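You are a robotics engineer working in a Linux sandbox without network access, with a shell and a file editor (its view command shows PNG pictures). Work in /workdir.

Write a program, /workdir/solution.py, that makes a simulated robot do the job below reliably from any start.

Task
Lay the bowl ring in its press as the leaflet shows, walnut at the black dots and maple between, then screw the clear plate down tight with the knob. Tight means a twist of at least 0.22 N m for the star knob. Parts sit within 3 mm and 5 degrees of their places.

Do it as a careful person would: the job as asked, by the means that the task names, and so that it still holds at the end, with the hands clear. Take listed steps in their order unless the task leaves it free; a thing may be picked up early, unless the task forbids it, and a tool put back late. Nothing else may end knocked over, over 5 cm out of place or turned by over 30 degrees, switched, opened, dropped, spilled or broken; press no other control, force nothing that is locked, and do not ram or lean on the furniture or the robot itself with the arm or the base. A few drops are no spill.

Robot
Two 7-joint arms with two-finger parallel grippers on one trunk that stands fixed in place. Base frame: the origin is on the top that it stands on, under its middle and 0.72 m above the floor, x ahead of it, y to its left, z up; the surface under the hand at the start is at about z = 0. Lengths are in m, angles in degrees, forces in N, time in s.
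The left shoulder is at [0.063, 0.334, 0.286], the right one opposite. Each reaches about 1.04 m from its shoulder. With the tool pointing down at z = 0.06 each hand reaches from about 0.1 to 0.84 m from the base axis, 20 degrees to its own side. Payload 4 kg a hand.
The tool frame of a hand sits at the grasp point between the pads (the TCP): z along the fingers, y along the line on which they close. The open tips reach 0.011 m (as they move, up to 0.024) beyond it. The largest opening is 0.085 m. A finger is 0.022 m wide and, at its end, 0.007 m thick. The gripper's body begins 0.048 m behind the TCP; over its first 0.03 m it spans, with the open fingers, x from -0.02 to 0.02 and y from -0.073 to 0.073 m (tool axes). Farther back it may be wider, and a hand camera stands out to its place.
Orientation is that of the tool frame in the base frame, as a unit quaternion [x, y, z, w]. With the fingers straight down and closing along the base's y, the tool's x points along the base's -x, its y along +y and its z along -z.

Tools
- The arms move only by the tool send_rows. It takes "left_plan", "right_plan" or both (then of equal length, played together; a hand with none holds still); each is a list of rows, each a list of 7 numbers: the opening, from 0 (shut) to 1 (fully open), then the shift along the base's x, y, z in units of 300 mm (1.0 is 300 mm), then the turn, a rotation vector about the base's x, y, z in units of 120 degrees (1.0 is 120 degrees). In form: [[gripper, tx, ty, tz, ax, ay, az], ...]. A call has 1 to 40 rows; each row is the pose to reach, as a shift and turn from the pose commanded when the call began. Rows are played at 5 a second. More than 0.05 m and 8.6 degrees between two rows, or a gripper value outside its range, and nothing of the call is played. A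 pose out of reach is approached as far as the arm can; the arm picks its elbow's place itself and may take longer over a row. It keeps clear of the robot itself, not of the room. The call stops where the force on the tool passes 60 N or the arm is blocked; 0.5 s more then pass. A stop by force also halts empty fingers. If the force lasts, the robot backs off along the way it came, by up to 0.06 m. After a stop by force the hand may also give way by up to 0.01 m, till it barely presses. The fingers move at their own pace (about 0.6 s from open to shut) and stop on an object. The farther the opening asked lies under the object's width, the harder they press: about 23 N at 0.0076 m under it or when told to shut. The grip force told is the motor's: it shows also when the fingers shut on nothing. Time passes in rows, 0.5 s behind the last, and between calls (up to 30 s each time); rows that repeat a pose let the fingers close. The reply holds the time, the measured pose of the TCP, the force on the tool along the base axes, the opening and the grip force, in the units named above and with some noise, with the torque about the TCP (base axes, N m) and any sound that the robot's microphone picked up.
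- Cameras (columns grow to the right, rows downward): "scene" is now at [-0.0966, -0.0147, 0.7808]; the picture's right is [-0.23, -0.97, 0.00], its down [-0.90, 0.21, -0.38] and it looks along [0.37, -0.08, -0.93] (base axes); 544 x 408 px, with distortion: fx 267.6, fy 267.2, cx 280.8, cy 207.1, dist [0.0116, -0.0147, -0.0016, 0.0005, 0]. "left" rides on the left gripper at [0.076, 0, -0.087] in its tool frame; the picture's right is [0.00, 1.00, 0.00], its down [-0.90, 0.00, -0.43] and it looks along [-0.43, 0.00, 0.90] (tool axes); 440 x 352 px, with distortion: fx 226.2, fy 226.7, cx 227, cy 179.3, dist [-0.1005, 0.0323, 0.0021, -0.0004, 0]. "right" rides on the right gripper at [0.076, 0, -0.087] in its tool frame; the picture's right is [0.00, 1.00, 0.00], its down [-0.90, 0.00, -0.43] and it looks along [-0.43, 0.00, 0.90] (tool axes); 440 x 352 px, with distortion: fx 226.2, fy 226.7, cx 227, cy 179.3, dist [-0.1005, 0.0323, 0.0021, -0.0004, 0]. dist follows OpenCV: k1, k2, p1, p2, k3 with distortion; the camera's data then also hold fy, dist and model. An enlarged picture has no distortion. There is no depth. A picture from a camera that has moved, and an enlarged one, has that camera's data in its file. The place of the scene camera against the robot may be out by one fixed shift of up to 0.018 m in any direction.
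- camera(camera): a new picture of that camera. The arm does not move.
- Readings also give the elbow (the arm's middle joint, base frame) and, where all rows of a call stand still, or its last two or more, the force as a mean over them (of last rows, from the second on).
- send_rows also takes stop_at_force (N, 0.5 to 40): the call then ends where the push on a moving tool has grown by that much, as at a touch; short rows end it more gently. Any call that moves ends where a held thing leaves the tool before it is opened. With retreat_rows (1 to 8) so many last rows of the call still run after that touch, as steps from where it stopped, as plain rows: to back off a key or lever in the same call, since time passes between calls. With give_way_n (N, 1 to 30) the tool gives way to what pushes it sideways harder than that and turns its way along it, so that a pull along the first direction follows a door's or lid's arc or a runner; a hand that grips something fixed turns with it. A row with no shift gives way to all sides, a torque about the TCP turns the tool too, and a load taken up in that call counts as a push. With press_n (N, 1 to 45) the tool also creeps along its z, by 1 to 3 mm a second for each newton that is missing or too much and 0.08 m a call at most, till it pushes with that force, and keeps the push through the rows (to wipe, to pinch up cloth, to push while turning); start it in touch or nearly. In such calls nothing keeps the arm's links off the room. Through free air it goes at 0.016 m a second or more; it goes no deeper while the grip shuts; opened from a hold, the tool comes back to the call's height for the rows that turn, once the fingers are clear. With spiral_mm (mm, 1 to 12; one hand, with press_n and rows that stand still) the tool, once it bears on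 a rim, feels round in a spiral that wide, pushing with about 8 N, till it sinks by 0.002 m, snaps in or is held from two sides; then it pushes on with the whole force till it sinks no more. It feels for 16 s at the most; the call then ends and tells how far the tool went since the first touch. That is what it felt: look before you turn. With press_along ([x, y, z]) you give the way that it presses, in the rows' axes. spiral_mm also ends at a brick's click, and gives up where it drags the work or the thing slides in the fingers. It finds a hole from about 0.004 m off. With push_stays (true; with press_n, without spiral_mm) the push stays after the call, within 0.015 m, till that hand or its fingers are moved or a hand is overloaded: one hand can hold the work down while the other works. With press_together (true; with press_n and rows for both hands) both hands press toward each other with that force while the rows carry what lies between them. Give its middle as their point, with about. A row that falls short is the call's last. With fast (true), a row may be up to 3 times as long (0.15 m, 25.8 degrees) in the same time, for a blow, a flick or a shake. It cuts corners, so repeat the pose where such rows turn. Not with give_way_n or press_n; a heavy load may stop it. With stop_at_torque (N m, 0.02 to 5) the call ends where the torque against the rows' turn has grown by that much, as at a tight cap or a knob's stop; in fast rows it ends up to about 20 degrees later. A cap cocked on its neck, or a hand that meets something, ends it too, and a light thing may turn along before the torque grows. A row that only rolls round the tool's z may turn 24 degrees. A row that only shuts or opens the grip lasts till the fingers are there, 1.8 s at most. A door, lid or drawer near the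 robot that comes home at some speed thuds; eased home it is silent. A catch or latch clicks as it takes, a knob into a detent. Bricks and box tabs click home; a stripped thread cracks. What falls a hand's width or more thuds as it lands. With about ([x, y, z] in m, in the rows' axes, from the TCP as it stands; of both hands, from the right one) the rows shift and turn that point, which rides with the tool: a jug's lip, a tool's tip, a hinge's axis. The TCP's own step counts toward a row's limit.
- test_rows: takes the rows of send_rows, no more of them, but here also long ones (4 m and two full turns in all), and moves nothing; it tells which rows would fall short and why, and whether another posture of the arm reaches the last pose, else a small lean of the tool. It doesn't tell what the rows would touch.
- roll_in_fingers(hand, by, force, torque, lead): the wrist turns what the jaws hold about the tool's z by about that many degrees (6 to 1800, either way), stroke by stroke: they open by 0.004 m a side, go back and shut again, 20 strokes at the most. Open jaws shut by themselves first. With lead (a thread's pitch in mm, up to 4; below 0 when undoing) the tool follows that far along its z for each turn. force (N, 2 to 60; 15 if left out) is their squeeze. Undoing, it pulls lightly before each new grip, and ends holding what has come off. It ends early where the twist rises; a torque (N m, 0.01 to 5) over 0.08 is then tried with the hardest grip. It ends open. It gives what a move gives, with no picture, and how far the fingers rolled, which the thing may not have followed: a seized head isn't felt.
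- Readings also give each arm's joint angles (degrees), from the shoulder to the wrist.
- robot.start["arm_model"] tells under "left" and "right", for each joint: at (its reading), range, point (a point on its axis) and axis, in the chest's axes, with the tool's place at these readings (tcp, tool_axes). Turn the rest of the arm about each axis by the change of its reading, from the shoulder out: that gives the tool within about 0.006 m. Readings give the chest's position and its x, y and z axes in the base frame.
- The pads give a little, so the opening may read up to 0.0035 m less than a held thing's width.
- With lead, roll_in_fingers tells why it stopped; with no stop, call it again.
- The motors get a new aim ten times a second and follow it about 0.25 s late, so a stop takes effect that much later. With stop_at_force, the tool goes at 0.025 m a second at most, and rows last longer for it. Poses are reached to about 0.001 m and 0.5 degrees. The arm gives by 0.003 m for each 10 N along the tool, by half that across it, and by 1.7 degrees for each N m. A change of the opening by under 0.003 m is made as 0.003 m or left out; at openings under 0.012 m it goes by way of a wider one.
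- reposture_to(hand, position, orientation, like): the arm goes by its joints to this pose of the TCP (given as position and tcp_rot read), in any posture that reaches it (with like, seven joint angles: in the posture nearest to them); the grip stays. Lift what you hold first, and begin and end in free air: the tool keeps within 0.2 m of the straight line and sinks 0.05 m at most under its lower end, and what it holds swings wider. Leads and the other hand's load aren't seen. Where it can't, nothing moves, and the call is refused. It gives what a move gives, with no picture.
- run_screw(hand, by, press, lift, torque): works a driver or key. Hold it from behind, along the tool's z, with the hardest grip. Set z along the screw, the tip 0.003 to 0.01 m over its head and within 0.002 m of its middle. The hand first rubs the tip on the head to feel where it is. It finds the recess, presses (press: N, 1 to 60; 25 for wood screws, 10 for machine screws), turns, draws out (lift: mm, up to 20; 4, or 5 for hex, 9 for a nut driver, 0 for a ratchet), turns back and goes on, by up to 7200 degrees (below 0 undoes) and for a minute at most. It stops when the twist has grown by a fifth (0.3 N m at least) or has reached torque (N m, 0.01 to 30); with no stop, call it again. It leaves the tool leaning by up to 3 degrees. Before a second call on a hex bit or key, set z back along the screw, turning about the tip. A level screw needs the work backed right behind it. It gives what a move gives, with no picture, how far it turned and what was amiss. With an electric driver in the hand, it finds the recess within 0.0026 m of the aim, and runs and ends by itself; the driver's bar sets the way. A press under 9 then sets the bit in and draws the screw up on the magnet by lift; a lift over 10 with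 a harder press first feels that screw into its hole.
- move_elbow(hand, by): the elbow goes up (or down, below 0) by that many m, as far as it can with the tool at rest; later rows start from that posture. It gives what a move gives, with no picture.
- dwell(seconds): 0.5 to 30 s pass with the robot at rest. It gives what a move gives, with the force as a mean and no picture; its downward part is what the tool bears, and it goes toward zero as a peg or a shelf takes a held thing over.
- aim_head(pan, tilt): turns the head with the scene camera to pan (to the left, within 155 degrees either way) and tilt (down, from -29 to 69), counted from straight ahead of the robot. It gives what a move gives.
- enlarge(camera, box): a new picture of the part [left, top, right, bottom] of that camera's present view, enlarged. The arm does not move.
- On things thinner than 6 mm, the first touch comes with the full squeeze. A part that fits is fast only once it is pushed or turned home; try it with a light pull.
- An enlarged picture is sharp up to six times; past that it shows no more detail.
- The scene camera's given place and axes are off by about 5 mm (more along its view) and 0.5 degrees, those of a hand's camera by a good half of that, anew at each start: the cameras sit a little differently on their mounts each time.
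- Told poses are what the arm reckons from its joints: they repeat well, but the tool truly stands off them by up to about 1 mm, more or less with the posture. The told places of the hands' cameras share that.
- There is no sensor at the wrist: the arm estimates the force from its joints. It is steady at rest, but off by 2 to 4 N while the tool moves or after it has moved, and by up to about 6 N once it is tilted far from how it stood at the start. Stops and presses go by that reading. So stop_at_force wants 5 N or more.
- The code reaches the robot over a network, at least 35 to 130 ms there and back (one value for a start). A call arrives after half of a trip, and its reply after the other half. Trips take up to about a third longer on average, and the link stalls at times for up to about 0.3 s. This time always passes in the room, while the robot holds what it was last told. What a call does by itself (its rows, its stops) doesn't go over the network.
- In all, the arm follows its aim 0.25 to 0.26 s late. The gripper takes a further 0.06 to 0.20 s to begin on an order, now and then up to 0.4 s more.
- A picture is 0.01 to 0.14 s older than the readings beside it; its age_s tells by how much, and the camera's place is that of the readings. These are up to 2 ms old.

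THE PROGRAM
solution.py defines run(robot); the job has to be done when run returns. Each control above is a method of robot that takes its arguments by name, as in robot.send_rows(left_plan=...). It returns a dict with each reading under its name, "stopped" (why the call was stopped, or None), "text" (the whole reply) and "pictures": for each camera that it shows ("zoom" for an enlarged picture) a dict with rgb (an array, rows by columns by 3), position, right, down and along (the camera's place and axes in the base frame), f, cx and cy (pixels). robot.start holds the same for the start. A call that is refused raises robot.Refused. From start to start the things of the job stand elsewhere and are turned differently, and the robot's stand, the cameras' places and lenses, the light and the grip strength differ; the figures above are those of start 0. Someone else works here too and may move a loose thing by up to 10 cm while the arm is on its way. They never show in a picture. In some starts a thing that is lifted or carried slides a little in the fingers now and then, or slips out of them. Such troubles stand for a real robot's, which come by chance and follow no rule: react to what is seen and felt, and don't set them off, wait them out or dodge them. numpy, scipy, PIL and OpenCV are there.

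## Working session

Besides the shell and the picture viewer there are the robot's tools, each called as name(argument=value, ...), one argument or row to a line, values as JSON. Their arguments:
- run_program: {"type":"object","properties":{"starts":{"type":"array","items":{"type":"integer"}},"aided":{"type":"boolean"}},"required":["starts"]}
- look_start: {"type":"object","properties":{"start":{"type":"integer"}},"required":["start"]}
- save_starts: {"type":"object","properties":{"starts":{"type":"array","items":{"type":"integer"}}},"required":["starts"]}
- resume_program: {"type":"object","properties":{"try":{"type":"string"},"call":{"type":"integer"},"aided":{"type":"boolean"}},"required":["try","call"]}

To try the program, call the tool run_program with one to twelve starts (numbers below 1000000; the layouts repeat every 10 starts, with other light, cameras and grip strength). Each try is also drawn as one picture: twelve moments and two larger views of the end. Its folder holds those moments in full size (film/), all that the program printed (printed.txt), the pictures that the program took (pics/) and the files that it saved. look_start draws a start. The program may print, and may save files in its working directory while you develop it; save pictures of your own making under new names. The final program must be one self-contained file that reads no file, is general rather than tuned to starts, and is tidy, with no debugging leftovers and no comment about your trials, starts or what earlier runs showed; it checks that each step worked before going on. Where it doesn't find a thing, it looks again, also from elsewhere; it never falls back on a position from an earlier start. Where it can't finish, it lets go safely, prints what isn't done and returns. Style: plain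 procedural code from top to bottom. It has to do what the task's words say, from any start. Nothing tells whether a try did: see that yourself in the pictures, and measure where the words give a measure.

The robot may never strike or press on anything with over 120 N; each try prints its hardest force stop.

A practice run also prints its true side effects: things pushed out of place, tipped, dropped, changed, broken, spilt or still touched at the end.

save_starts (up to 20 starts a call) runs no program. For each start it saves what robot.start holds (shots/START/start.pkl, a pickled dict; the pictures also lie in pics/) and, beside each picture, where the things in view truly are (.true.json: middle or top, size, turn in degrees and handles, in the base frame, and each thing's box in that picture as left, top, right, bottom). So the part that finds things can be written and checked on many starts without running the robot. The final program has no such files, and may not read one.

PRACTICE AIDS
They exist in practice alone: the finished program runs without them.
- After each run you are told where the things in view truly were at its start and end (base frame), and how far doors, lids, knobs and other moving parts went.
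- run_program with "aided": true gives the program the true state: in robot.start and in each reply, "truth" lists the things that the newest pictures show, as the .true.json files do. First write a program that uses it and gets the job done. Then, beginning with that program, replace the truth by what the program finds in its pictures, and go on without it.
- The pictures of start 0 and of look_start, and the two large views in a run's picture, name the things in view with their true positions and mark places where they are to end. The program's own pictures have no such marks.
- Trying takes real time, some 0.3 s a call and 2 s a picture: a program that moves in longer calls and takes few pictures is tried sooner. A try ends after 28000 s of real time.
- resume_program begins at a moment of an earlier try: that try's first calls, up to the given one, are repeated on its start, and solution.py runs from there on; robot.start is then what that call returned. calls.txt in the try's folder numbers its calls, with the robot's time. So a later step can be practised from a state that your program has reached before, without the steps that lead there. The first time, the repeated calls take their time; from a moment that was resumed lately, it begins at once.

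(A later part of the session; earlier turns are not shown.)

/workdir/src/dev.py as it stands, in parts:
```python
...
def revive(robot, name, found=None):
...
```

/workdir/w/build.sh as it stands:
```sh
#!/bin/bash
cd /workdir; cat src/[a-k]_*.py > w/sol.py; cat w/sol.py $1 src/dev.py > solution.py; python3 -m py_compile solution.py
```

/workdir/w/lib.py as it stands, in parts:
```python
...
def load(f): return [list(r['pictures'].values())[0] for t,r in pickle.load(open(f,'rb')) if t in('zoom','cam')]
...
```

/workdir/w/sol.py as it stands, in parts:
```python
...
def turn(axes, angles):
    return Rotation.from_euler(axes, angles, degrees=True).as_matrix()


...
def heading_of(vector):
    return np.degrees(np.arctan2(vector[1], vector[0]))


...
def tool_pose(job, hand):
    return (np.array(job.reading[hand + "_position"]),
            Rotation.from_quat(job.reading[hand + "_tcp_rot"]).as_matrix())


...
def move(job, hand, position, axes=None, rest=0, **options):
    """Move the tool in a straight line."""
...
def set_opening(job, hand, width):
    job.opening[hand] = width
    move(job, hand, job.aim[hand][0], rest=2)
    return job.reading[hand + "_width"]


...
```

resume_program(
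  try="018_start5",
  call=514,
  aided=true,
)

```text
start 5: the program ran to its end; ended at 1242 s after 61 calls; force stops 0; side effects: none; picture: runs/019_start5/film.png
truly, at the start (base frame, m): walnut segment middle [0.454, 0.139, 0.011], turned 50.0 degrees; maple segment middle [0.16, -0.042, 0.011], turned -91.0 degrees; walnut segment middle [0.446, -0.12, 0.011], turned -165.0 degrees; maple segment middle [0.135, 0.232, 0.011], turned 1.0 degrees; walnut segment middle [0.319, 0.309, 0.011], turned 18.0 degrees; maple segment middle [0.109, -0.115, 0.011], turned -87.0 degrees; walnut segment middle [0.357, 0.035, 0.011], turned 149.0 degrees; maple segment middle [0.154, 0.165, 0.011], turned -129.0 degrees; press plate middle [0.356, 0.444, 0.014], turned 109.0 degrees; star knob middle [0.454, 0.02, 0.012], turned 125.0 degrees; bowl ring leaflet middle [0.622, 0.121, 0.133], turned -96.0 degrees; long walnut strip middle [0.57, 0.65, 0.011], turned -22.0 degrees
truly, at the end (base frame, m): walnut segment middle [0.36, 0.15, 0.029], turned -90.0 degrees; maple segment middle [0.275, 0.115, 0.029], turned 135.0 degrees; walnut segment middle [0.261, 0.15, 0.029], turned 90.0 degrees; maple segment middle [0.275, 0.186, 0.029], turned 45.0 degrees; walnut segment middle [0.311, 0.2, 0.029], turned 0.0 degrees; maple segment middle [0.346, 0.115, 0.029], turned -135.0 degrees; walnut segment middle [0.309, 0.1, 0.029], turned 180.0 degrees; maple segment middle [0.345, 0.186, 0.029], turned -45.0 degrees; press plate middle [0.31, 0.149, 0.054], turned 41.0 degrees; star knob middle [0.31, 0.15, 0.08], turned -118.0 degrees; bowl ring leaflet middle [0.622, 0.121, 0.133], turned -96.0 degrees
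3098, 0.1501, 0.1028] [-1.0, -1.1, 1.0] 0.0415 27.9 [65, 42, 5, 83, -5, 54, -70]
   #39 dwell 1227.7s r [0.3098, 0.1501, 0.1027] [-1.5, -1.6, 0.8] 0.0415 27.9 [65, 42, 5, 83, -5, 54, -70]
   #40 camera 
>> 16 [0.27, -0.12, 0.33] -12.63 (-116.0, [0.068, 0.091]) head pan, tilt: [19.6, 64.4]
   #41 send_ 1228.5s r [0.3098, 0.1502, 0.1026] [-0.3, -1.6, -1.0] 0.0415 27.8 [65, 42, 6, 83, -6, 54, -73]
   #42 dwell 1229.6s r [0.3098, 0.1502, 0.1025] [-0.3, -0.6, 0.2] 0.042 27.8 [65, 42, 6, 83, -6, 54, -73]
   #43 camera 
>> 20 [-0.25, 0.05, 0.28] -16.55 (-119.0, [0.068, 0.091]) head pan, tilt: [19.6, 64.4]
   #44 send_ 1230.4s r [0.3097, 0.1502, 0.1025] [-0.8, -0.8, -0.1] 0.042 27.8 [66, 42, 6, 83, -6, 54, -74]
   #45 dwell 1231.5s r [0.3097, 0.1502, 0.1024] [-0.7, -1.4, 0.7] 0.0415 27.5 [66, 42, 6, 83, -6, 54, -73]
   #46 camera 
>> 19 [-0.14, 0.04, -0.05] -16.21 (-119.0, [0.068, 0.091]) head pan, tilt: [19.6, 64.4]
   #47 send_ 1232.3s r [0.3096, 0.15, 0.1021] [-0.2, -0.7, -0.9] 0.0415 27.7 [66, 42, 6, 83, -6, 54, -73]
   #48 dwell 1233.4s r [0.3096, 0.15, 0.102] [-0.3, -2.1, -1.1] 0.0415 27.7 [66, 42, 6, 83, -5, 54, -73]
   #49 camera 
>> 18 [0.66, -0.36, -0.07] -15.63 (-119.0, [0.068, 0.091]) head pan, tilt: [19.6, 64.4]
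   #50 send_ 1234.2s r [0.3096, 0.15, 0.102] [-0.5, -1.3, 0.4] 0.0415 28.0 [65, 42, 6, 83, -5, 54, -72]
   #51 dwell 1235.2s r [0.3096, 0.15, 0.1019] [-0.2, -1.9, 0.7] 0.0415 28.1 [65, 42, 6, 83, -5, 54, -72]
   #52 camera 
>> 17 [0.0, 0.04, -0.26] -14.7 (-119.0, [0.068, 0.091]) head pan, tilt: [19.6, 64.4]
   #53 send_ 1236.0s r [0.3097, 0.15, 0.1019] [-0.4, -1.8, 0.4] 0.0415 27.6 [65, 42, 6, 83, -5, 54, -72]
   #54 dwell 1237.2s r [0.3097, 0.15, 0.1018] [0.0, -1.6, -1.0] 0.0415 27.5 [65, 42, 6, 83, -5, 54, -71]
   #55 camera 
>> 16 [0.59, -0.34, -0.17] -13.78 (-119.0, [0.068, 0.091]) head pan, tilt: [19.6, 64.4]
   #56 send_ 1238.0s r [0.3097, 0.15, 0.1017] [-0.4, -1.3, -0.6] 0.0415 27.8 [65, 42, 5, 83, -5, 54, -70]
   #57 dwell 1239.0s r [0.3097, 0.15, 0.1016] [-0.8, -3.1, -0.7] 0.0415 27.7 [65, 42, 5, 83, -5, 54, -70]
   #58 camera 
>> 14 [0.74, -0.25, -0.23] -11.82 (-118.0, [0.068, 0.091]) head pan, tilt: [19.6, 64.4]
   #59 send_ 1240.5s r [0.3097, 0.15, 0.1018] [-0.8, -2.7, -0.6] 0.0603 0.1 [65, 42, 5, 83, -4, 54, -69]
   #60 dwell 1241.5s r [0.3097, 0.1501, 0.1019] [-0.5, -2.3, -0.4] 0.0603 0.0 [65, 42, 5, 83, -4, 54, -69]
   #61 camera 
>> open [0.31, -0.08, -0.08] -11.25 (-118.0, [0.068, 0.091]) head pan, tilt: [19.6, 64.4]
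real 120
```

```bash
cd /workdir && grep ">>" runs/019_start5/printed.txt | cut -c1-200
```

```text
>> open [0.09, -0.32, 0.03] 2.52 (-115.0, [0.068, 0.091]) head pan, tilt: [19.6, 64.4]
>> shut [0.48, -0.32, -0.13] 2.52 (-115.0, [0.068, 0.091]) head pan, tilt: [19.6, 64.4]
>> shut [-0.54, -0.3, -0.28] 2.52 (-115.0, [0.068, 0.091]) head pan, tilt: [19.6, 64.4]
>> 0.5 [-0.62, -0.39, -0.15] 2.52 (-115.0, [0.068, 0.091]) head pan, tilt: [19.6, 64.4]
>> 1 [-0.5, -0.31, -0.09] 1.95 (-115.0, [0.068, 0.091]) head pan, tilt: [19.6, 64.4]
>> 1.5 [-0.49, -0.37, -0.12] 1.38 (-115.0, [0.068, 0.091]) head pan, tilt: [19.6, 64.4]
>> 2 [-0.04, -0.23, -0.09] 1.03 (-115.0, [0.068, 0.091]) head pan, tilt: [19.6, 64.4]
>> 3 [0.56, -0.31, 0.13] 0.12 (-115.0, [0.068, 0.091]) head pan, tilt: [19.6, 64.4]
>> 4 [0.09, -0.46, 0.23] -1.15 (-115.0, [0.068, 0.091]) head pan, tilt: [19.6, 64.4]
>> 6 [-0.6, -0.21, -0.22] -3.09 (-115.0, [0.068, 0.091]) head pan, tilt: [19.6, 64.4]
>> 8 [-0.46, -0.27, -0.01] -5.16 (-115.0, [0.068, 0.091]) head pan, tilt: [19.6, 64.4]
>> 10 [-0.39, -0.3, -0.35] -7.34 (-115.0, [0.068, 0.091]) head pan, tilt: [19.6, 64.4]
>> 13 [-0.25, -0.24, -0.05] -10.21 (-116.0, [0.068, 0.091]) head pan, tilt: [19.6, 64.4]
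>> 16 [0.27, -0.12, 0.33] -12.63 (-116.0, [0.068, 0.091]) head pan, tilt: [19.6, 64.4]
>> 20 [-0.25, 0.05, 0.28] -16.55 (-119.0, [0.068, 0.091]) head pan, tilt: [19.6, 64.4]
>> 19 [-0.14, 0.04, -0.05] -16.21 (-119.0, [0.068, 0.091]) head pan, tilt: [19.6, 64.4]
>> 18 [0.66, -0.36, -0.07] -15.63 (-119.0, [0.068, 0.091]) head pan, tilt: [19.6, 64.4]
>> 17 [0.0, 0.04, -0.26] -14.7 (-119.0, [0.068, 0.091]) head pan, tilt: [19.6, 64.4]
>> 16 [0.59, -0.34, -0.17] -13.78 (-119.0, [0.068, 0.091]) head pan, tilt: [19.6, 64.4]
>> 14 [0.74, -0.25, -0.23] -11.82 (-118.0, [0.068, 0.091]) head pan, tilt: [19.6, 64.4]
>> open [0.31, -0.08, -0.08] -11.25 (-118.0, [0.068, 0.091]) head pan, tilt: [19.6, 64.4]
```

```bash
cd /workdir && python3 - <<'E'
import pickle
L=pickle.load(open('runs/018_start5/log.pkl','rb'))
for i,(n,kw,r) in enumerate(L[:22]):
    print(i,n,r.get('right_wrist_torque'),r.get('right_grip_force'),[k for k in r if not k.startswith(('left','right'))] if i in(3,14) else '')
E
cat > src/x6.py <<'E'


def run(robot):
    job = revive(robot, '017_start5')
    job.laid = set(range(8)); job.plate_on = True
    hand = job.main
    def show(tag, n=12):
        T = []
        for _ in range(n):
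            r = robot._r.dwell(seconds=0.5); T.append(r[hand + '_wrist_torque'])
        job.reading.update(r)
        t = [t for t in r.get('truth') or [] if 'knob' in t['name'] or 'plate' in t['name']]
        print('>>', tag, np.mean(T, 0).round(2), np.std(T, 0).round(2), r[hand + '_grip_force'], r[hand + '_width'], round(heading_of(tool_pose(job, hand)[1][:, 0]), 2), [x['yaw'] for x in t], r['text'].split('\n')[-1][:100])
    robot.camera(camera=hand)
    show('open', 3)
    p, a = job.aim[hand]
    for w, d in ((0.041, 3), (0.038, 6), (0.034, 9)):
        set_opening(job, hand, w); show(w, 6)
        move(job, hand, p, turn('Z', -d) @ a); show(d)
    for d in (20, 40, 70, 100):
        r = move(job, hand, p, turn('Z', -d) @ a); print('>>', r['text'].split('\n')[-1], r[hand + '_wrist_torque']); show(d, 8)
    set_opening(job, hand, 0.06); show('open', 3)
E
w/build.sh src/x6.py
```

```text
0 start [0.17, -0.3, -0.04] 0.1 
1 send_rows [0.18, -0.34, -0.03] 0.1 
2 reposture_to [0.11, -0.39, -0.03] 0.1 
3 enlarge None None ['stopped', 'text', '1.71 times; it has an f, cx and cy of its own', 'truth', 'pictures']
4 send_rows [0.16, -0.52, 0.04] 0.1 
5 send_rows [0.2, -0.4, -0.03] 0.0 
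6 send_rows [0.2, -0.37, -0.03] 30.5 
7 send_rows [0.09, -0.07, -0.03] 30.6 
8 enlarge None None 
9 reposture_to [0.36, -0.21, 0.02] 30.4 
10 enlarge None None 
11 send_rows [0.41, -0.16, 0.02] 30.4 
12 send_rows [0.06, -0.32, 0.01] 30.3 
13 enlarge None None 
14 roll_in_fingers [0.21, -0.57, -0.06] 0.1 ['stopped', 'text', 'time_s', 'chest position', 'chest axes', 'head pan, tilt', 'fingers rolled', 'strokes', 'truth', 'pictures']
15 enlarge None None 
16 roll_in_fingers [0.34, -0.46, -0.09] 0.1 
17 enlarge None None 
18 roll_in_fingers [0.08, -0.34, 0.03] 0.1 
19 enlarge None None 
20 send_rows [0.09, -0.31, 0.03] 0.0 
21 send_rows [0.42, -0.44, -0.07] 0.0 
```

resume_program(
  try="018_start5",
  call=514,
  aided=true,
)

```text
start 5: the program ran to its end; ended at 1314 s after 104 calls; force stops 0; side effects: none; picture: runs/020_start5/film.png
truly, at the start (base frame, m): walnut segment middle [0.454, 0.139, 0.011], turned 50.0 degrees; maple segment middle [0.16, -0.042, 0.011], turned -91.0 degrees; walnut segment middle [0.446, -0.12, 0.011], turned -165.0 degrees; maple segment middle [0.135, 0.232, 0.011], turned 1.0 degrees; walnut segment middle [0.319, 0.309, 0.011], turned 18.0 degrees; maple segment middle [0.109, -0.115, 0.011], turned -87.0 degrees; walnut segment middle [0.357, 0.035, 0.011], turned 149.0 degrees; maple segment middle [0.154, 0.165, 0.011], turned -129.0 degrees; press plate middle [0.356, 0.444, 0.014], turned 109.0 degrees; star knob middle [0.454, 0.02, 0.012], turned 125.0 degrees; bowl ring leaflet middle [0.622, 0.121, 0.133], turned -96.0 degrees; long walnut strip middle [0.57, 0.65, 0.011], turned -22.0 degrees
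truly, at the end (base frame, m): walnut segment middle [0.36, 0.15, 0.029], turned -90.0 degrees; maple segment middle [0.274, 0.115, 0.029], turned 135.0 degrees; walnut segment middle [0.26, 0.15, 0.029], turned 90.0 degrees; maple segment middle [0.275, 0.186, 0.029], turned 45.0 degrees; walnut segment middle [0.311, 0.2, 0.029], turned 0.0 degrees; maple segment middle [0.346, 0.115, 0.029], turned -135.0 degrees; walnut segment middle [0.309, 0.1, 0.029], turned 180.0 degrees; maple segment middle [0.345, 0.186, 0.029], turned -45.0 degrees; press plate middle [0.31, 0.149, 0.054], turned 41.0 degrees; star knob middle [0.31, 0.15, 0.079], turned -133.0 degrees; bowl ring leaflet middle [0.622, 0.121, 0.133], turned -96.0 degrees
-0.2, -0.1] 0.0429 17.2 [63, 42, 1, 82, -2, 54, -58]
>> 0.041 [ 0.06 -0.35 -0.02] [0.27 0.02 0.12] 17.7 0.0429 2.52 [42.0, -115.0] head pan, tilt: [19.6, 64.4]
   #3 send_ 1212.8s r [0.3097, 0.1496, 0.1019] [-1.5, -0.7, 0.5] 0.0429 17.1 [63, 42, 2, 83, -2, 54, -60]
>> 3 [ 0.09 -0.32 -0.11] [0.24 0.03 0.14] 17.2 0.0429 -0.34 [42.0, -115.0] head pan, tilt: [19.6, 64.4]
   #4 send_ 1226.6s r [0.3096, 0.1496, 0.1017] [-2.0, -0.5, 0.9] 0.0429 16.7 [63, 42, 2, 83, -2, 54, -60]
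>> 0.038 [ 0.02 -0.31 -0.16] [0.27 0.03 0.11] 17.3 0.0429 -0.34 [42.0, -115.0] head pan, tilt: [19.6, 64.4]
   #5 send_ 1234.5s r [0.3094, 0.1497, 0.1018] [-1.9, 0.2, 1.4] 0.0423 16.1 [63, 42, 3, 83, -3, 54, -62]
>> 6 [ 0.14 -0.28 -0.21] [0.27 0.03 0.08] 16.5 0.0423 -3.44 [42.0, -115.0] head pan, tilt: [19.6, 64.4]
   #6 send_ 1248.7s r [0.3095, 0.1497, 0.1026] [-1.8, -1.5, 1.5] 0.0423 29.7 [63, 42, 3, 82, -3, 54, -63]
>> 0.034 [-0.18 -0.38 -0.29] [0.42 0.1  0.17] 30.0 0.0423 -3.55 [42.0, -114.0] head pan, tilt: [19.6, 64.4]
   #7 send_ 1256.5s r [0.3095, 0.1501, 0.103] [-3.6, -2.6, 2.6] 0.042 29.3 [64, 42, 3, 82, -4, 54, -65]
>> 9 [ 0.07 -0.48 -0.26] [0.39 0.07 0.15] 28.5 0.042 -6.42 [42.0, -113.0] head pan, tilt: [19.6, 64.4]
   #8 send_ 1270.2s r [0.3094, 0.1503, 0.1018] [-2.9, 0.6, 1.5] 0.0415 28.8 [66, 42, 6, 83, -6, 54, -73]
>> head pan, tilt: [19.6, 64.4] [-0.03, -0.47, 0.75]
>> 20 [-0.17 -0.26  0.26] [0.37 0.23 0.09] 28.5 0.042 -16.91 [42.0, -120.0] head pan, tilt: [19.6, 64.4]
   #9 send_ 1280.2s r [0.3096, 0.1502, 0.1016] [-1.3, 0.9, 0.7] 0.0429 30.5 [68, 42, 11, 83, -10, 54, -89]
>> head pan, tilt: [19.6, 64.4] [0.37, -0.22, 0.78]
>> 40 [ 0.22 -0.29  0.18] [0.29 0.11 0.19] 31.0 0.0429 -36.98 [42.0, -132.0] head pan, tilt: [19.6, 64.4]
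   #10 send_ 1290.2s r [0.31, 0.1503, 0.1022] [-1.3, -2.3, 1.9] 0.0429 30.6 [73, 43, 19, 84, -16, 54, -115]
>> head pan, tilt: [19.6, 64.4] [0.41, -0.27, 0.79]
>> 70 [ 0.4  -0.45  0.16] [0.12 0.3  0.3 ] 30.7 0.0429 -67.0 [41.0, -132.0] head pan, tilt: [19.6, 64.4]
   #11 send_ 1300.5s r [0.3102, 0.1497, 0.102] [-0.2, 0.4, -0.2] 0.0429 30.7 [78, 44, 27, 84, -22, 56, -140]
>> head pan, tilt: [19.6, 64.4] [0.06, -0.36, 0.79]
>> 100 [-0.04 -0.45  0.06] [0.09 0.32 0.35] 30.9 0.0429 -96.97 [41.0, -133.0] head pan, tilt: [19.6, 64.4]
   #12 send_ 1310.5s r [0.3094, 0.1494, 0.1022] [-2.8, -0.3, 0.1] 0.0603 0.0 [78, 44, 28, 84, -23, 56, -141]
>> open [ 0.12 -0.51 -0.06] [0.02 0.01 0.  ] 0.1 0.0603 -97.54 [41.0, -133.0] head pan, tilt: [19.6, 64.4]
real 284
```

```bash
cd /workdir && grep ">>" runs/020_start5/printed.txt | cut -c1-200
```

```text
>> open [ 0.09 -0.35  0.03] [0.02 0.02 0.  ] 0.0 0.0635 2.52 [42.0, -115.0] head pan, tilt: [19.6, 64.4]
>> 0.041 [ 0.06 -0.35 -0.02] [0.27 0.02 0.12] 17.7 0.0429 2.52 [42.0, -115.0] head pan, tilt: [19.6, 64.4]
>> 3 [ 0.09 -0.32 -0.11] [0.24 0.03 0.14] 17.2 0.0429 -0.34 [42.0, -115.0] head pan, tilt: [19.6, 64.4]
>> 0.038 [ 0.02 -0.31 -0.16] [0.27 0.03 0.11] 17.3 0.0429 -0.34 [42.0, -115.0] head pan, tilt: [19.6, 64.4]
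>> 6 [ 0.14 -0.28 -0.21] [0.27 0.03 0.08] 16.5 0.0423 -3.44 [42.0, -115.0] head pan, tilt: [19.6, 64.4]
>> 0.034 [-0.18 -0.38 -0.29] [0.42 0.1  0.17] 30.0 0.0423 -3.55 [42.0, -114.0] head pan, tilt: [19.6, 64.4]
>> 9 [ 0.07 -0.48 -0.26] [0.39 0.07 0.15] 28.5 0.042 -6.42 [42.0, -113.0] head pan, tilt: [19.6, 64.4]
>> head pan, tilt: [19.6, 64.4] [-0.03, -0.47, 0.75]
>> 20 [-0.17 -0.26  0.26] [0.37 0.23 0.09] 28.5 0.042 -16.91 [42.0, -120.0] head pan, tilt: [19.6, 64.4]
>> head pan, tilt: [19.6, 64.4] [0.37, -0.22, 0.78]
>> 40 [ 0.22 -0.29  0.18] [0.29 0.11 0.19] 31.0 0.0429 -36.98 [42.0, -132.0] head pan, tilt: [19.6, 64.4]
>> head pan, tilt: [19.6, 64.4] [0.41, -0.27, 0.79]
>> 70 [ 0.4  -0.45  0.16] [0.12 0.3  0.3 ] 30.7 0.0429 -67.0 [41.0, -132.0] head pan, tilt: [19.6, 64.4]
>> head pan, tilt: [19.6, 64.4] [0.06, -0.36, 0.79]
>> 100 [-0.04 -0.45  0.06] [0.09 0.32 0.35] 30.9 0.0429 -96.97 [41.0, -133.0] head pan, tilt: [19.6, 64.4]
>> open [ 0.12 -0.51 -0.06] [0.02 0.01 0.  ] 0.1 0.0603 -97.54 [41.0, -133.0] head pan, tilt: [19.6, 64.4]
```

```bash
cd /workdir && grep -n "TROUBLE\|^grasp\|stray\|set aside\|located" runs/017_start5/printed.txt | sed -n 1,110p | cut -c1-150
```

```text
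17:   located [ 0.1065 -0.1215  0.011 ] -87.1 [0. 0. 1.] 0.64
20:   located [0.1329 0.2299 0.011 ] 1.1 [0. 0. 1.] 0.64
23:   located [0.1523 0.1623 0.011 ] -128.9 [0. 0. 1.] 0.7
26:   located [ 0.1576 -0.0476  0.011 ] -91.1 [0. 0. 1.] 0.66
29:   located [0.3209 0.3089 0.011 ] 17.6 [0. 0. 1.] 0.69
32:   located [0.3584 0.0301 0.011 ] -210.9 [0. 0. 1.] 0.65
35:   located [0.3581 0.4467 0.019 ] -91.1 [0. 0. 1.] 0.54
38:   located [ 0.4502 -0.1272  0.011 ] -164.1 [0. 0. 1.] 0.68
41:   located [0.4579 0.0147 0.0165] -84.9 [0. 0. 1.] 0.72
44:   located [0.4584 0.1357 0.011 ] 50.8 [0. 0. 1.] 0.65
45:grasp walnut right 0 [-0.51 -0.86  0.  ] 0.028 False 15.7
51:   located [0.3564 0.0339 0.011 ] -210.8 [0. 0. 1.] 0.7
55:TROUBLE the walnut did not come along
79:stray [0.356 0.032 0.011] [ 0.04 -0.01 -1.  ] 15.4
80:grasp maple right 0 [ 0.95  0.32 -0.04] 0.028 False 4.9
87:TROUBLE the maple did not come along
111:stray [0.346 0.03  0.011] [ 0.06  0.02 -1.  ] 18.5
112:grasp maple right 0 [-0.91 -0.42  0.06] 0.028 False 4.5
119:TROUBLE the maple did not come along
143:stray [0.248 0.214 0.031] [-1.   -0.   -0.04] -1.2
144:grasp walnut right 0 [ 0.78 -0.63 -0.  ] 0.028 True 1.7
149:   located [0.4539 0.1381 0.011 ] 49.5 [0. 0. 1.] 0.68
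166:grasp walnut right 0 [ 0.3  -0.95 -0.  ] 0.028 True 0.9
171:   located [0.3189 0.3082 0.011 ] 17.5 [0. 0. 1.] 0.7
188:grasp walnut right 0 [-0.27  0.96 -0.  ] 0.028 True 2.5
193:   located [ 0.4455 -0.121   0.011 ] -164.9 [0. 0. 1.] 0.69
216:   located [0.3397 0.0223 0.011 ] -214.9 [0. 0. 1.] 0.65
217:grasp walnut right 0 [-0.57 -0.82  0.  ] 0.028 True 2.8
223:   located [0.338  0.0259 0.011 ] -214.7 [0. 0. 1.] 0.69
227:TROUBLE the walnut did not come along
251:stray [0.248 0.214 0.031] [-1.   -0.01 -0.03] -1.3
258:   located [0.3395 0.022  0.011 ] -215.2 [0. 0. 1.] 0.66
259:grasp walnut right 0 [-0.58 -0.82  0.  ] 0.028 True 2.9
265:   located [0.3376 0.0256 0.011 ] -214.6 [0. 0. 1.] 0.7
269:TROUBLE the walnut did not come along
293:stray [0.34  0.018 0.012] [-0.01 -0.    1.  ] 8.8
299:   located [0.3393 0.0214 0.011 ] -215.2 [0. 0. 1.] 0.65
300:grasp walnut right 0 [-0.58 -0.82  0.  ] 0.028 True 2.4
306:   located [0.3373 0.0252 0.011 ] -214.4 [0. 0. 1.] 0.7
310:TROUBLE the walnut did not come along
334:stray [0.247 0.213 0.031] [-1.    0.    0.05] -2.8
340:   located [0.339  0.0209 0.011 ] -215.2 [0. 0. 1.] 0.65
341:grasp walnut right 0 [-0.58 -0.82  0.  ] 0.028 True 1.8
348:   located [0.3368 0.0246 0.011 ] -214.3 [0. 0. 1.] 0.7
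365:grasp maple right 0 [ 0.78 -0.63  0.  ] 0.028 True 0.9
370:   located [0.1538 0.1645 0.011 ] -129.2 [0. 0. 1.] 0.74
387:grasp maple right 0 [ 0.02 -1.   -0.  ] 0.028 True 2.9
392:   located [0.1354 0.2313 0.011 ] 1.1 [0. 0. 1.] 0.73
409:grasp maple right 0 [ 1.   -0.02  0.  ] 0.028 True 1.4
414:   located [ 0.1592 -0.0421  0.011 ] -91.2 [0. 0. 1.] 0.74
431:grasp maple left 0 [-1.   -0.05 -0.  ] 0.028 False 5.8
440:   located [ 0.1088 -0.1161  0.011 ] -86.4 [0. 0. 1.] 0.74
446:   set aside at [ 0.29  -0.08   0.011] [0. 0. 1.]
452:grasp maple right 0 [0.72 0.69 0.  ] 0.028 True 1.5
461:   located [ 0.2884 -0.0793  0.011 ] -47.1 [0. 0. 1.] 0.73
499:stray [0.25  0.213 0.036] [-1.   -0.01 -0.  ] -0.9
531:   located [ 0.6155 -0.323   0.011 ] 18.9 [0. 0. 1.] 0.47
547:   located [-0.0981 -0.401   0.011 ] -90.3 [0. 0. 1.] 0.26
558:   located [0.0874 0.1641 0.011 ] -114.1 [0. 0. 1.] 0.4
587:TROUBLE no loose walnut is in sight
615:stray [0.254 0.205 0.043] [ 0.43 -0.9  -0.03] 2.6
616:grasp plate left 0 [-0.72 -0.69 -0.  ] 0.034 False 5.3
624:TROUBLE the plate is no longer there
629:   located [0.358  0.4467 0.019 ] -93.7 [0. 0. 1.] 0.54
630:grasp plate left 0 [ 0.44 -0.9  -0.  ] 0.034 False 5.3
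635:   located [0.359  0.4458 0.019 ] -83.9 [0. 0. 1.] 0.77
640:TROUBLE stopped in row 5 (left hand): the held thing left the tool; the commanded pose is now the measured one
646:   located [0.3566 0.4465 0.019 ] -92.9 [0. 0. 1.] 0.54
647:grasp plate left 0 [-0.31 -0.95 -0.  ] 0.034 False 5.2
652:   located [0.3572 0.4433 0.019 ] -94.3 [0. 0. 1.] 0.77
657:TROUBLE stopped in row 5 (left hand): the held thing left the tool; the commanded pose is now the measured one
663:   located [0.3561 0.4467 0.019 ] -92.6 [0. 0. 1.] 0.54
664:grasp plate left 0 [-0.3  -0.95 -0.  ] 0.034 False 5.2
669:   located [0.3567 0.4434 0.019 ] -99.0 [0. 0. 1.] 0.76
675:   set aside at [ 0.37  -0.06   0.019] [0. 0. 1.]
681:grasp plate right 0 [0.96 0.28 0.  ] 0.034 True 0.5
690:   located [ 0.3696 -0.0577  0.019 ] -85.4 [0. 0. 1.] 0.67
705:grasp knob right 0 [0.82 0.57 0.  ] 0.039 True 0.3
710:   located [0.4533 0.0189 0.0165] -85.0 [0. 0. 1.] 0.79
716:   set aside at [0.43  0.    0.017] [0. 0. 1.]
722:grasp knob right 0 [ 0.91 -0.42 -0.  ] 0.039 True 0.2
727:   located [4.292e-01 2.000e-04 1.650e-02] -84.9 [0. 0. 1.] 0.79
733:   set aside at [0.43  0.    0.017] [0. 0. 1.]
739:grasp knob right 0 [0.82 0.57 0.  ] 0.039 True 0.4
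744:   located [0.4294 0.0006 0.0165] -85.0 [0. 0. 1.] 0.79
750:   set aside at [0.43  0.    0.017] [0. 0. 1.]
756:grasp knob right 0 [0.26 0.97 0.  ] 0.039 True 0.2
761:   located [ 0.4297 -0.0005  0.0165] -45.0 [0. 0. 1.] 0.8
767:   set aside at [0.41  0.    0.017] [0. 0. 1.]
773:TROUBLE no good grip on the knob was found
774:grasp knob right 0 [0.26 0.97 0.  ] 0.039 True 0.3
779:   located [ 0.4102 -0.0005  0.0165] -44.7 [0. 0. 1.] 0.8
785:   set aside at [ 0.41  -0.02   0.017] [0. 0. 1.]
791:grasp knob right 0 [ 0.96  0.26 -0.  ] 0.039 True 0.3
796:   located [ 0.41   -0.0205  0.0165] -44.7 [0. 0. 1.] 0.79
802:   set aside at [ 0.39  -0.04   0.017] [0. 0. 1.]
808:grasp knob right 0 [ 0.96  0.26 -0.  ] 0.039 True 0.3
813:   located [ 0.3893 -0.0401  0.0165] -44.6 [0. 0. 1.] 0.78
819:   set aside at [ 0.39  -0.04   0.016] [0. 0. 1.]
825:grasp knob right 0 [ 0.57  0.82 -0.  ] 0.039 True 0.3
830:   located [ 0.3891 -0.0399  0.0165] -64.7 [0. 0. 1.] 0.79
836:   set aside at [ 0.39  -0.06   0.016] [0. 0. 1.]
839:TROUBLE stopped in row 4 (right hand): the held thing left the tool; the commanded pose is now the measured one
848:   located [ 0.3933 -0.0466  0.0165] -53.5 [0. 0. 1.] 0.51
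849:grasp knob right 0 [ 0.99  0.11 -0.  ] 0.039 True 0.6
855:   located [ 0.3888 -0.0414  0.0165] -38.9 [0. 0. 1.] 0.72
860:TROUBLE stopped in row 3 (right hand): the held thing left the tool; the commanded pose is now the measured one
868:   located [ 0.386  -0.0404  0.0165] -51.6 [0. 0. 1.] 0.46
869:grasp knob right 0 [-0.37 -0.93 -0.  ] 0.039 True 0.5
875:   located [ 0.3839 -0.0346  0.0165] -63.6 [0. 0. 1.] 0.75
```

```bash
cd /workdir && sed -n '45,56p;80,88p;217,228p;341,353p;616,660p' runs/017_start5/printed.txt | cut -c1-170; python3 - <<'E'
import pickle
L=pickle.load(open('runs/017_start5/log.pkl','rb'))
last=None
for i,(n,kw,r) in enumerate(L[:260]):
    for t in r.get('truth') or []:
        if t['name']=='walnut segment' and abs(t['centre'][0]-.345)<.02 and abs(t['centre'][1]-.03)<.02:
            k=(tuple(t['centre']),t['tilt'])
            if k!=last: print(i,n,t['centre'],t['yaw'],t['tilt'],t['foot_top_z'])
            last=k
E
grep calibrated runs/017_start5/printed.txt
```

```text
grasp walnut right 0 [-0.51 -0.86  0.  ] 0.028 False 15.7
   #24 send_ 41.8s r [0.0599, -0.693, 0.2679] [-2.1, -0.6, 1.5] 0.0415 0.1 [-86, 9, 4, 103, 0, 66, 0]
   #25 repos 46.3s r [0.2665, -0.4723, 0.2247] [-3.0, -2.4, 0.9] 0.0415 0.0 [-22, -2, 12, 125, 0, 56, -72]
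   #26 repos 50.3s r [0.3578, 0.03, 0.1255] [-1.2, -3.7, 2.0] 0.0415 0.1 [50, 32, 0, 97, 0, 49, -81]
   #27 enlarge 
   look right walnut [('walnut', array([0.356, 0.033]))]
   located [0.3564 0.0339 0.011 ] -210.8 [0. 0. 1.] 0.7
   #28 send_ 51.7s r [0.3565, 0.0345, 0.0694] [-3.2, -2.3, 1.7] 0.0415 0.1 [50, 38, 0, 100, 0, 41, -81]
   #29 send_ 53.3s r [0.3563, 0.0339, 0.0436] [-3.4, -2.3, -0.3] 0.0415 0.0 [50, 41, 0, 101, 0, 37, -81]
   #30 send_ 54.8s r [0.3568, 0.0344, 0.0459] [-3.3, -2.1, 4.7] 0.0197 0.2 [50, 41, 0, 101, 0, 37, -81]
TROUBLE the walnut did not come along
   #31 send_ 56.8s r [0.3565, 0.0342, 0.046] [-3.8, -2.0, -0.1] 0.0313 0.1 [50, 41, 0, 100, 0, 38, -81]
grasp maple right 0 [ 0.95  0.32 -0.04] 0.028 False 4.9
   #46 send_ 87.2s r [0.3276, 0.1598, 0.1846] [-2.4, 0.1, -0.6] 0.0409 0.0 [59, 39, -3, 72, 2, 68, 147]
   #47 repos 92.4s r [0.36, 0.0336, 0.1249] [-1.1, -0.3, 0.6] 0.0409 0.1 [51, 34, 2, 95, -3, 52, 61]
   #48 send_ 93.7s r [0.3585, 0.0322, 0.0837] [-2.4, -0.5, 0.5] 0.0409 0.1 [50, 37, 1, 97, -2, 46, 61]
   #49 send_ 96.3s r [0.3572, 0.0329, 0.0436] [-2.4, -0.3, 0.0] 0.0409 0.2 [50, 42, 0, 99, -2, 40, 60] stopped in row 3 (right hand): the force on the tool changed by as 
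   #50 send_ 97.1s r [0.3565, 0.0314, 0.0443] [-2.4, -0.3, -1.1] 0.0409 0.1 [50, 41, 0, 99, -2, 40, 60]
   #51 send_ 98.5s r [0.3571, 0.0326, 0.0458] [-1.8, -0.1, 1.0] 0.0188 0.2 [50, 41, 1, 99, -2, 40, 60]
TROUBLE the maple did not come along
   #52 send_ 100.0s r [0.3566, 0.0325, 0.0447] [-1.7, -1.1, -0.8] 0.0313 0.1 [50, 42, 0, 99, -2, 41, 60]
grasp walnut right 0 [-0.57 -0.82  0.  ] 0.028 True 2.8
   #141 send_ 292.3s r [0.06, -0.6923, 0.268] [-3.2, -1.7, 0.2] 0.0409 0.2 [-87, 10, 3, 102, 0, 67, 1]
   #142 repos 295.5s r [0.2678, -0.3553, 0.2012] [0.2, -1.8, 0.6] 0.0409 0.0 [-32, -5, -22, 132, -2, 51, -34]
   #143 repos 300.0s r [0.3395, 0.0221, 0.1247] [-1.4, -1.3, 1.4] 0.0409 0.1 [51, 31, 0, 101, 0, 47, -85]
   #144 enlarge 
   look right walnut [('walnut', array([0.338, 0.025]))]
   located [0.338  0.0259 0.011 ] -214.7 [0. 0. 1.] 0.69
   #145 send_ 301.4s r [0.3379, 0.0263, 0.0697] [-2.8, -3.5, 1.0] 0.0409 0.1 [52, 36, 0, 103, 0, 39, -85]
   #146 send_ 303.0s r [0.3378, 0.0261, 0.0431] [-3.0, -1.7, 1.9] 0.0409 0.0 [52, 39, 0, 104, 0, 35, -85]
   #147 send_ 304.6s r [0.3381, 0.0267, 0.046] [-3.5, -1.8, 6.3] 0.0191 0.8 [52, 39, 0, 104, 0, 35, -85]
TROUBLE the walnut did not come along
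   #148 send_ 306.3s r [0.338, 0.0266, 0.0461] [-3.6, -1.9, -0.6] 0.0307 0.0 [52, 39, 0, 104, 0, 36, -85]
grasp walnut right 0 [-0.58 -0.82  0.  ] 0.028 True 1.8
   #220 send_ 464.5s r [0.06, -0.6927, 0.2678] [-1.1, -1.2, 0.9] 0.0412 0.1 [-87, 9, 3, 103, 0, 66, 1]
   #221 repos 468.7s r [0.1658, -0.6691, 0.2199] [-3.3, -3.0, 1.7] 0.0409 0.0 [-27, 17, 58, 111, -17, 60, -64]
   #222 repos 474.6s r [0.3508, -0.1852, 0.2378] [-1.9, -2.1, 1.0] 0.0409 0.0 [-20, 13, -56, 111, 13, 61, -10]
   #223 repos 479.2s r [0.3393, 0.0211, 0.1254] [-2.6, -3.8, 2.9] 0.0409 0.0 [50, 31, -1, 101, 1, 47, -87]
   #224 enlarge 
   look right walnut [('walnut', array([0.337, 0.024]))]
   located [0.3368 0.0246 0.011 ] -214.3 [0. 0. 1.] 0.7
   #225 send_ 480.8s r [0.337, 0.0246, 0.0595] [-4.3, -2.8, 0.0] 0.0409 0.0 [51, 37, 0, 104, 1, 37, -87]
   #226 send_ 482.4s r [0.3369, 0.0242, 0.0338] [-2.1, -2.4, 0.1] 0.0409 0.0 [51, 40, 0, 105, 1, 34, -87]
   #227 send_ 484.0s r [0.3369, 0.0242, 0.0339] [-2.4, -2.5, 0.3] 0.0281 30.8 [51, 40, 0, 105, 1, 34, -87]
   #228 send_ 485.6s r [0.3372, 0.0249, 0.1254] [-2.7, -0.5, 0.3] 0.0281 30.9 [51, 31, 0, 101, 0, 47, -86]
   #229 repos 487.7s r [0.3098, 0.0998, 0.1245] [0.3, -3.3, -0.8] 0.0281 30.9 [59, 36, 0, 91, 0, 52, -59]
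grasp plate left 0 [-0.72 -0.69 -0.  ] 0.034 False 5.3
   #433 repos 905.9s r [0.4229, -0.0118, 0.171] [-2.5, 0.1, 1.0] 0.0853 0.1 [22, 34, -29, 90, 18, 60, -108]
   #434 repos 910.0s r [0.2828, -0.423, 0.1298] [-1.3, -0.5, 1.8] 0.0853 0.1 [-51, 11, -32, 136, 10, 34, -54]
   #435 repos 913.6s r [0.0596, -0.6931, 0.2678] [-0.3, -1.7, 0.0] 0.0853 0.1 [-91, 10, 0, 102, 0, 67, 0]
   #436 send_ 915.2s l [0.0602, 0.6924, 0.268] [-1.3, -0.3, 0.8] 0.0473 0.1 [-87, 9, 3, 103, 0, 67, 1]
   #437 repos 919.2s l [0.3583, 0.4464, 0.1247] [-1.5, 0.4, 0.0] 0.0473 0.0 [-22, 18, -1, 124, 0, 37, 67]
   #438 enlarge 
   look left plate [('maple', array([0.355, 0.445]))]
TROUBLE the plate is no longer there
   #439 repos 923.5s l [0.0596, 0.6917, 0.2677] [-0.2, 0.1, 0.5] 0.0473 0.0 [-87, 9, 3, 103, 0, 67, 1]
   #440 camera 
   #441 enlarge 
   look scene plate [('plate', array([0.361, 0.45 ]))]
   located [0.358  0.4467 0.019 ] -93.7 [0. 0. 1.] 0.54
grasp plate left 0 [ 0.44 -0.9  -0.  ] 0.034 False 5.3
   #442 send_ 925.1s l [0.06, 0.6917, 0.2674] [-0.1, 0.0, 0.5] 0.0473 0.1 [-87, 9, 3, 103, 0, 67, 1]
   #443 repos 929.0s l [0.3574, 0.4461, 0.1248] [-1.6, 0.8, 1.2] 0.0473 0.1 [-22, 18, 0, 124, 0, 37, -4]
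   #444 enlarge 
   look left plate [('plate', array([0.356, 0.444]))]
   located [0.359  0.4458 0.019 ] -83.9 [0. 0. 1.] 0.77
   #445 send_ 930.6s l [0.3587, 0.4456, 0.0641] [-1.4, 0.2, 1.3] 0.0473 0.1 [-22, 27, -1, 128, 1, 24, -1]
   #446 send_ 932.2s l [0.3587, 0.4458, 0.0378] [-0.9, -0.4, 1.0] 0.0473 0.0 [-22, 31, -1, 129, 1, 18, -1]
   #447 send_ 933.8s l [0.3587, 0.4457, 0.0377] [-1.3, -1.0, 1.5] 0.036 30.9 [-22, 31, -1, 129, 1, 18, -1]
   #448 send_ 935.3s l [0.3582, 0.4453, 0.1266] [-0.8, -0.1, 0.4] 0.0252 0.0 [-23, 17, -1, 124, 0, 37, 0] stopped in row 5 (left hand): the held thing left the tool; the 
TROUBLE stopped in row 5 (left hand): the held thing left the tool; the commanded pose is now the measured one
   #449 send_ 936.7s l [0.3582, 0.4453, 0.1263] [-0.9, -0.1, 0.2] 0.0371 0.1 [-23, 17, -1, 124, 0, 37, 0]
   #450 repos 940.3s l [0.0598, 0.6922, 0.2681] [-1.0, -0.1, 0.4] 0.0371 0.1 [-87, 9, 3, 103, 0, 67, 1]
   #451 camera 
   #452 enlarge 
   look scene plate [('plate', array([0.36, 0.45]))]
   located [0.3566 0.4465 0.019 ] -92.9 [0. 0. 1.] 0.54
grasp plate left 0 [-0.31 -0.95 -0.  ] 0.034 False 5.2
   #453 send_ 942.2s l [0.0597, 0.6922, 0.268] [-1.0, -0.2, 0.4] 0.0473 0.0 [-87, 10, 3, 103, 0, 67, 1]
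   #454 repos 945.9s l [0.3563, 0.4462, 0.1242] [-0.1, -0.7, 0.5] 0.0473 0.0 [-22, 18, -1, 125, 0, 36, 38]
   #455 enlarge 
   look left plate [('plate', array([0.354, 0.444]))]
   located [0.3572 0.4433 0.019 ] -94.3 [0. 0. 1.] 0.77
   #456 send_ 947.4s l [0.3572, 0.4427, 0.0635] [-1.0, 1.2, 0.6] 0.0473 0.1 [-21, 27, -1, 129, 1, 23, 38]
   #457 send_ 949.0s l [0.3568, 0.4424, 0.0373] [-1.7, 0.2, 0.6] 0.0473 0.0 [-21, 31, 0, 130, 1, 18, 38]
   #458 send_ 950.4s l [0.3567, 0.4423, 0.0373] [-1.7, 0.5, 1.2] 0.0357 30.7 [-21, 31, 0, 130, 1, 18, 38]
   #459 send_ 951.9s l [0.3569, 0.4428, 0.1266] [-1.3, -0.2, 0.4] 0.0252 0.0 [-22, 17, -2, 125, 1, 36, 39] stopped in row 5 (left hand): the held thing left the tool; the
TROUBLE stopped in row 5 (left hand): the held thing left the tool; the commanded pose is now the measured one
   #460 send_ 953.3s l [0.3569, 0.4428, 0.1263] [-1.3, -0.2, 0.5] 0.0371 0.1 [-22, 17, -2, 125, 1, 37, 39]
   #461 repos 957.0s l [0.0598, 0.6922, 0.2683] [-1.9, -1.1, 1.2] 0.0371 0.1 [-86, 9, 4, 103, 0, 67, 1]
   #462 camera 
0 start [0.357, 0.035, 0.011] 149.0 0 [0.0, 0.022]
30 send_rows [0.356, 0.034, 0.011] 150.0 0 [0.0, 0.022]
51 send_rows [0.347, 0.031, 0.011] 149.0 0 [0.0, 0.022]
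52 send_rows [0.346, 0.031, 0.011] 149.0 0 [0.0, 0.022]
70 send_rows [0.346, 0.03, 0.011] 149.0 0 [0.0, 0.022]
72 send_rows [0.339, 0.027, 0.011] 146.0 0 [0.0, 0.022]
73 send_rows [0.338, 0.027, 0.011] 146.0 0 [0.0, 0.022]
147 send_rows [0.338, 0.026, 0.011] 145.0 0 [0.0, 0.022]
200 send_rows [0.337, 0.026, 0.011] 146.0 0 [0.0, 0.022]
227 send_rows [0.336, 0.024, 0.011] 146.0 0 [0.0, 0.022]
228 send_rows [0.337, 0.025, 0.102] 146.0 0 [0.091, 0.113]
calibrated 4 [0.31009, 0.14961, -0.32832, -0.00126, -0.00134, 0.00238, -0.00043, -0.00144, -0.00033] 0.84
```

```bash
cd /workdir && sed -n '491,499p;607,615p' runs/017_start5/printed.txt | cut -c1-170; grep -h "slot " runs/01[4-6]*/printed.txt | awk '{print $3,$4}' | sort | uniq -c | sort -k2 | head -40; cat w/mvs.py; cat w/t6.py | head -50
```

```text
   slot 0 [0.038 0.041] [ 0.78  0.42 -0.28]
   slot 1 [0.04  0.041] [0.61 0.24 0.61]
   slot 2 [0.041 0.041] [ 0.66  0.37 -0.24]
   slot 3 [0.04 0.04] [0.59 0.23 0.59]
   slot 4 [0.04 0.04] [ 0.62  0.36 -0.16]
   slot 5 [0.04 0.04] [0.59 0.24 0.6 ]
   slot 6 [0.04 0.04] [ 0.65  0.37 -0.25]
   slot 7 [0.04 0.04] [0.62 0.24 0.55]
stray [0.25  0.213 0.036] [-1.   -0.01 -0.  ] -0.9
   slot 0 [0.04  0.039] [ 0.77  0.42 -0.28]
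   slot 1 [0.04  0.039] [0.6  0.24 0.62]
   slot 2 [0.039 0.04 ] [ 0.65  0.37 -0.24]
   slot 3 [0.04 0.04] [0.6  0.23 0.59]
   slot 4 [0.04 0.04] [ 0.64  0.36 -0.2 ]
   slot 5 [0.04 0.04] [0.6  0.24 0.59]
   slot 6 [0.04 0.04] [ 0.66  0.37 -0.25]
   slot 7 [0.04 0.04] [0.62 0.24 0.55]
stray [0.254 0.205 0.043] [ 0.43 -0.9  -0.03] 2.6
import sys,pickle,json,time; sys.path.insert(0,'w')
from sol import *
np.set_printoptions(precision=3,suppress=True,linewidth=200)
L=pickle.load(open('runs/014_start4/log.pkl','rb'))
found=np.array([0.2116, 0.1498, -0.2503, 0.0004, -0.0028, -0.0008, -0.0029, 0.0015, 0.0005])
job=SimpleNamespace(press=np.array([*found[:2],0]),press_heading=found[2],laid=set(),plate_on=False,random=np.random.default_rng(0))
for ids in ((123,125,127,129,131,133,135,137),(123,127,131,135)):
    pics=[remounted(L[i][2]['pictures']['zoom'],found[3:]) for i in ids]
    t=time.time(); scan=compare_views(pics,job.press); print(time.time()-t)
    job.laid={k for k in range(8) if slot_content(job,scan,k)}
    print(job.laid)
    for it in range(4):
        t=time.time(); f=find_stray(job,scan,'maple'); print(f.position,'y',f.axes[:,1],round(heading_of(f.axes[:,1])),'tilt',np.degrees(np.arccos(f.axes[2,2])).round(),f.evidence.round(1),round(time.time()-t,1))
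        scan.discord[:,np.linalg.norm((scan.grid-f.position)[...,:2],axis=2)<0.033]=0
    for k in ('plate','knob'):
        f=find_stray(job,compare_views(pics,job.press),k); print(k,f.position,f.evidence)
import sys,pickle,json,time; sys.path.insert(0,'w')
from sol import *
np.set_printoptions(precision=2,suppress=True,linewidth=200)
K={'walnut segment':'walnut','maple segment':'maple','press plate':'plate','star knob':'knob'}
for k in range(20):
    s=pickle.load(open(f'shots/{k}/start.pkl','rb')); pic=s['pictures']['scene']
    job=SimpleNamespace(press=find_press(pic),press_heading=0); job.wall,job.leaflet=find_room(pic)
    tr=[t for t in json.load(open(f'shots/{k}/pics/000_scene.true.json'))['things'] if t['name'] in K]
    t0=time.time(); parts=spot_parts(job,pic); out=[]
    for p in parts:
        d=[np.linalg.norm(p.position[:2]-t['centre'][:2]) for t in tr]; j=int(np.argmin(d)) if d else 0
        if d and d[j]<0.03:
            t=tr.pop(j)
            if K[t['name']]!=p.kind: out.append(f"WRONG {t['name']} {p.kind} {p.tint}")
        else: out.append(f"extra {p.kind} {p.position[:2]} {p.tint}")
    print(k,len(parts),round(time.time()-t0,2),out,'missed',[(t['name'][:5],t['centre'][:2]) for t in tr])
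L=pickle.load(open('runs/010_start5/log.pkl','rb'))
pic=L[0][2]['pictures']['scene']; job=SimpleNamespace(press=np.array([0.31,0.15,0]),press_heading=0); job.wall,job.leaflet=find_room(pic)
tr=[t for t in L[0][2]['truth'] if t['name'] in K]
for i in (4,26,48):
    pic=L[i][2]['pictures']['zoom']
    for p in spot_parts(job,pic):
        t0=time.time();f=locate_part(job,pic,p); t=min(tr,key=lambda t:np.linalg.norm(p.position[:2]-t['centre'][:2]))
        print(i,p.kind,p.tint,t['name'],f and ((f.position[:2]-t['centre'][:2])*1000,wrap(heading_of(f.axes[:,0])-t['yaw']-90).round(1),f.flat,f.fit.round(2)),round(time.time()-t0,2))
R=None
for i,(n,kw,r) in enumerate(L):
    if 'right_position' in r: P=np.array(r['right_position']); R=Rotation.from_quat(r['right_tcp_rot']).as_matrix()
    if i in (10,12,14,19,32,34,36,41,54,56,58,63):
        pic=r['pictures']['zoom']; t0=time.time()
        pic=remounted(pic,np.array([-1.76e-3,-0.31e-3,1.37e-3,0.003,0.0003,0.0005]))
        A=np.c_[R[:,1],np.cross(-R[:,2],R[:,1]),-R[:,2]]
        pose,fit=fit_edges(pic,'maple',(P+R[:,2]*0.025,A),[R[:,0],R[:,2]],R[:,1],0.008)
        print(i,(pose[0]-P)@R*1000,Rotation.from_matrix(pose[1]@A.T).as_rotvec(degrees=True)@R,fit.round(2),round(time.time()-t0,2))
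```

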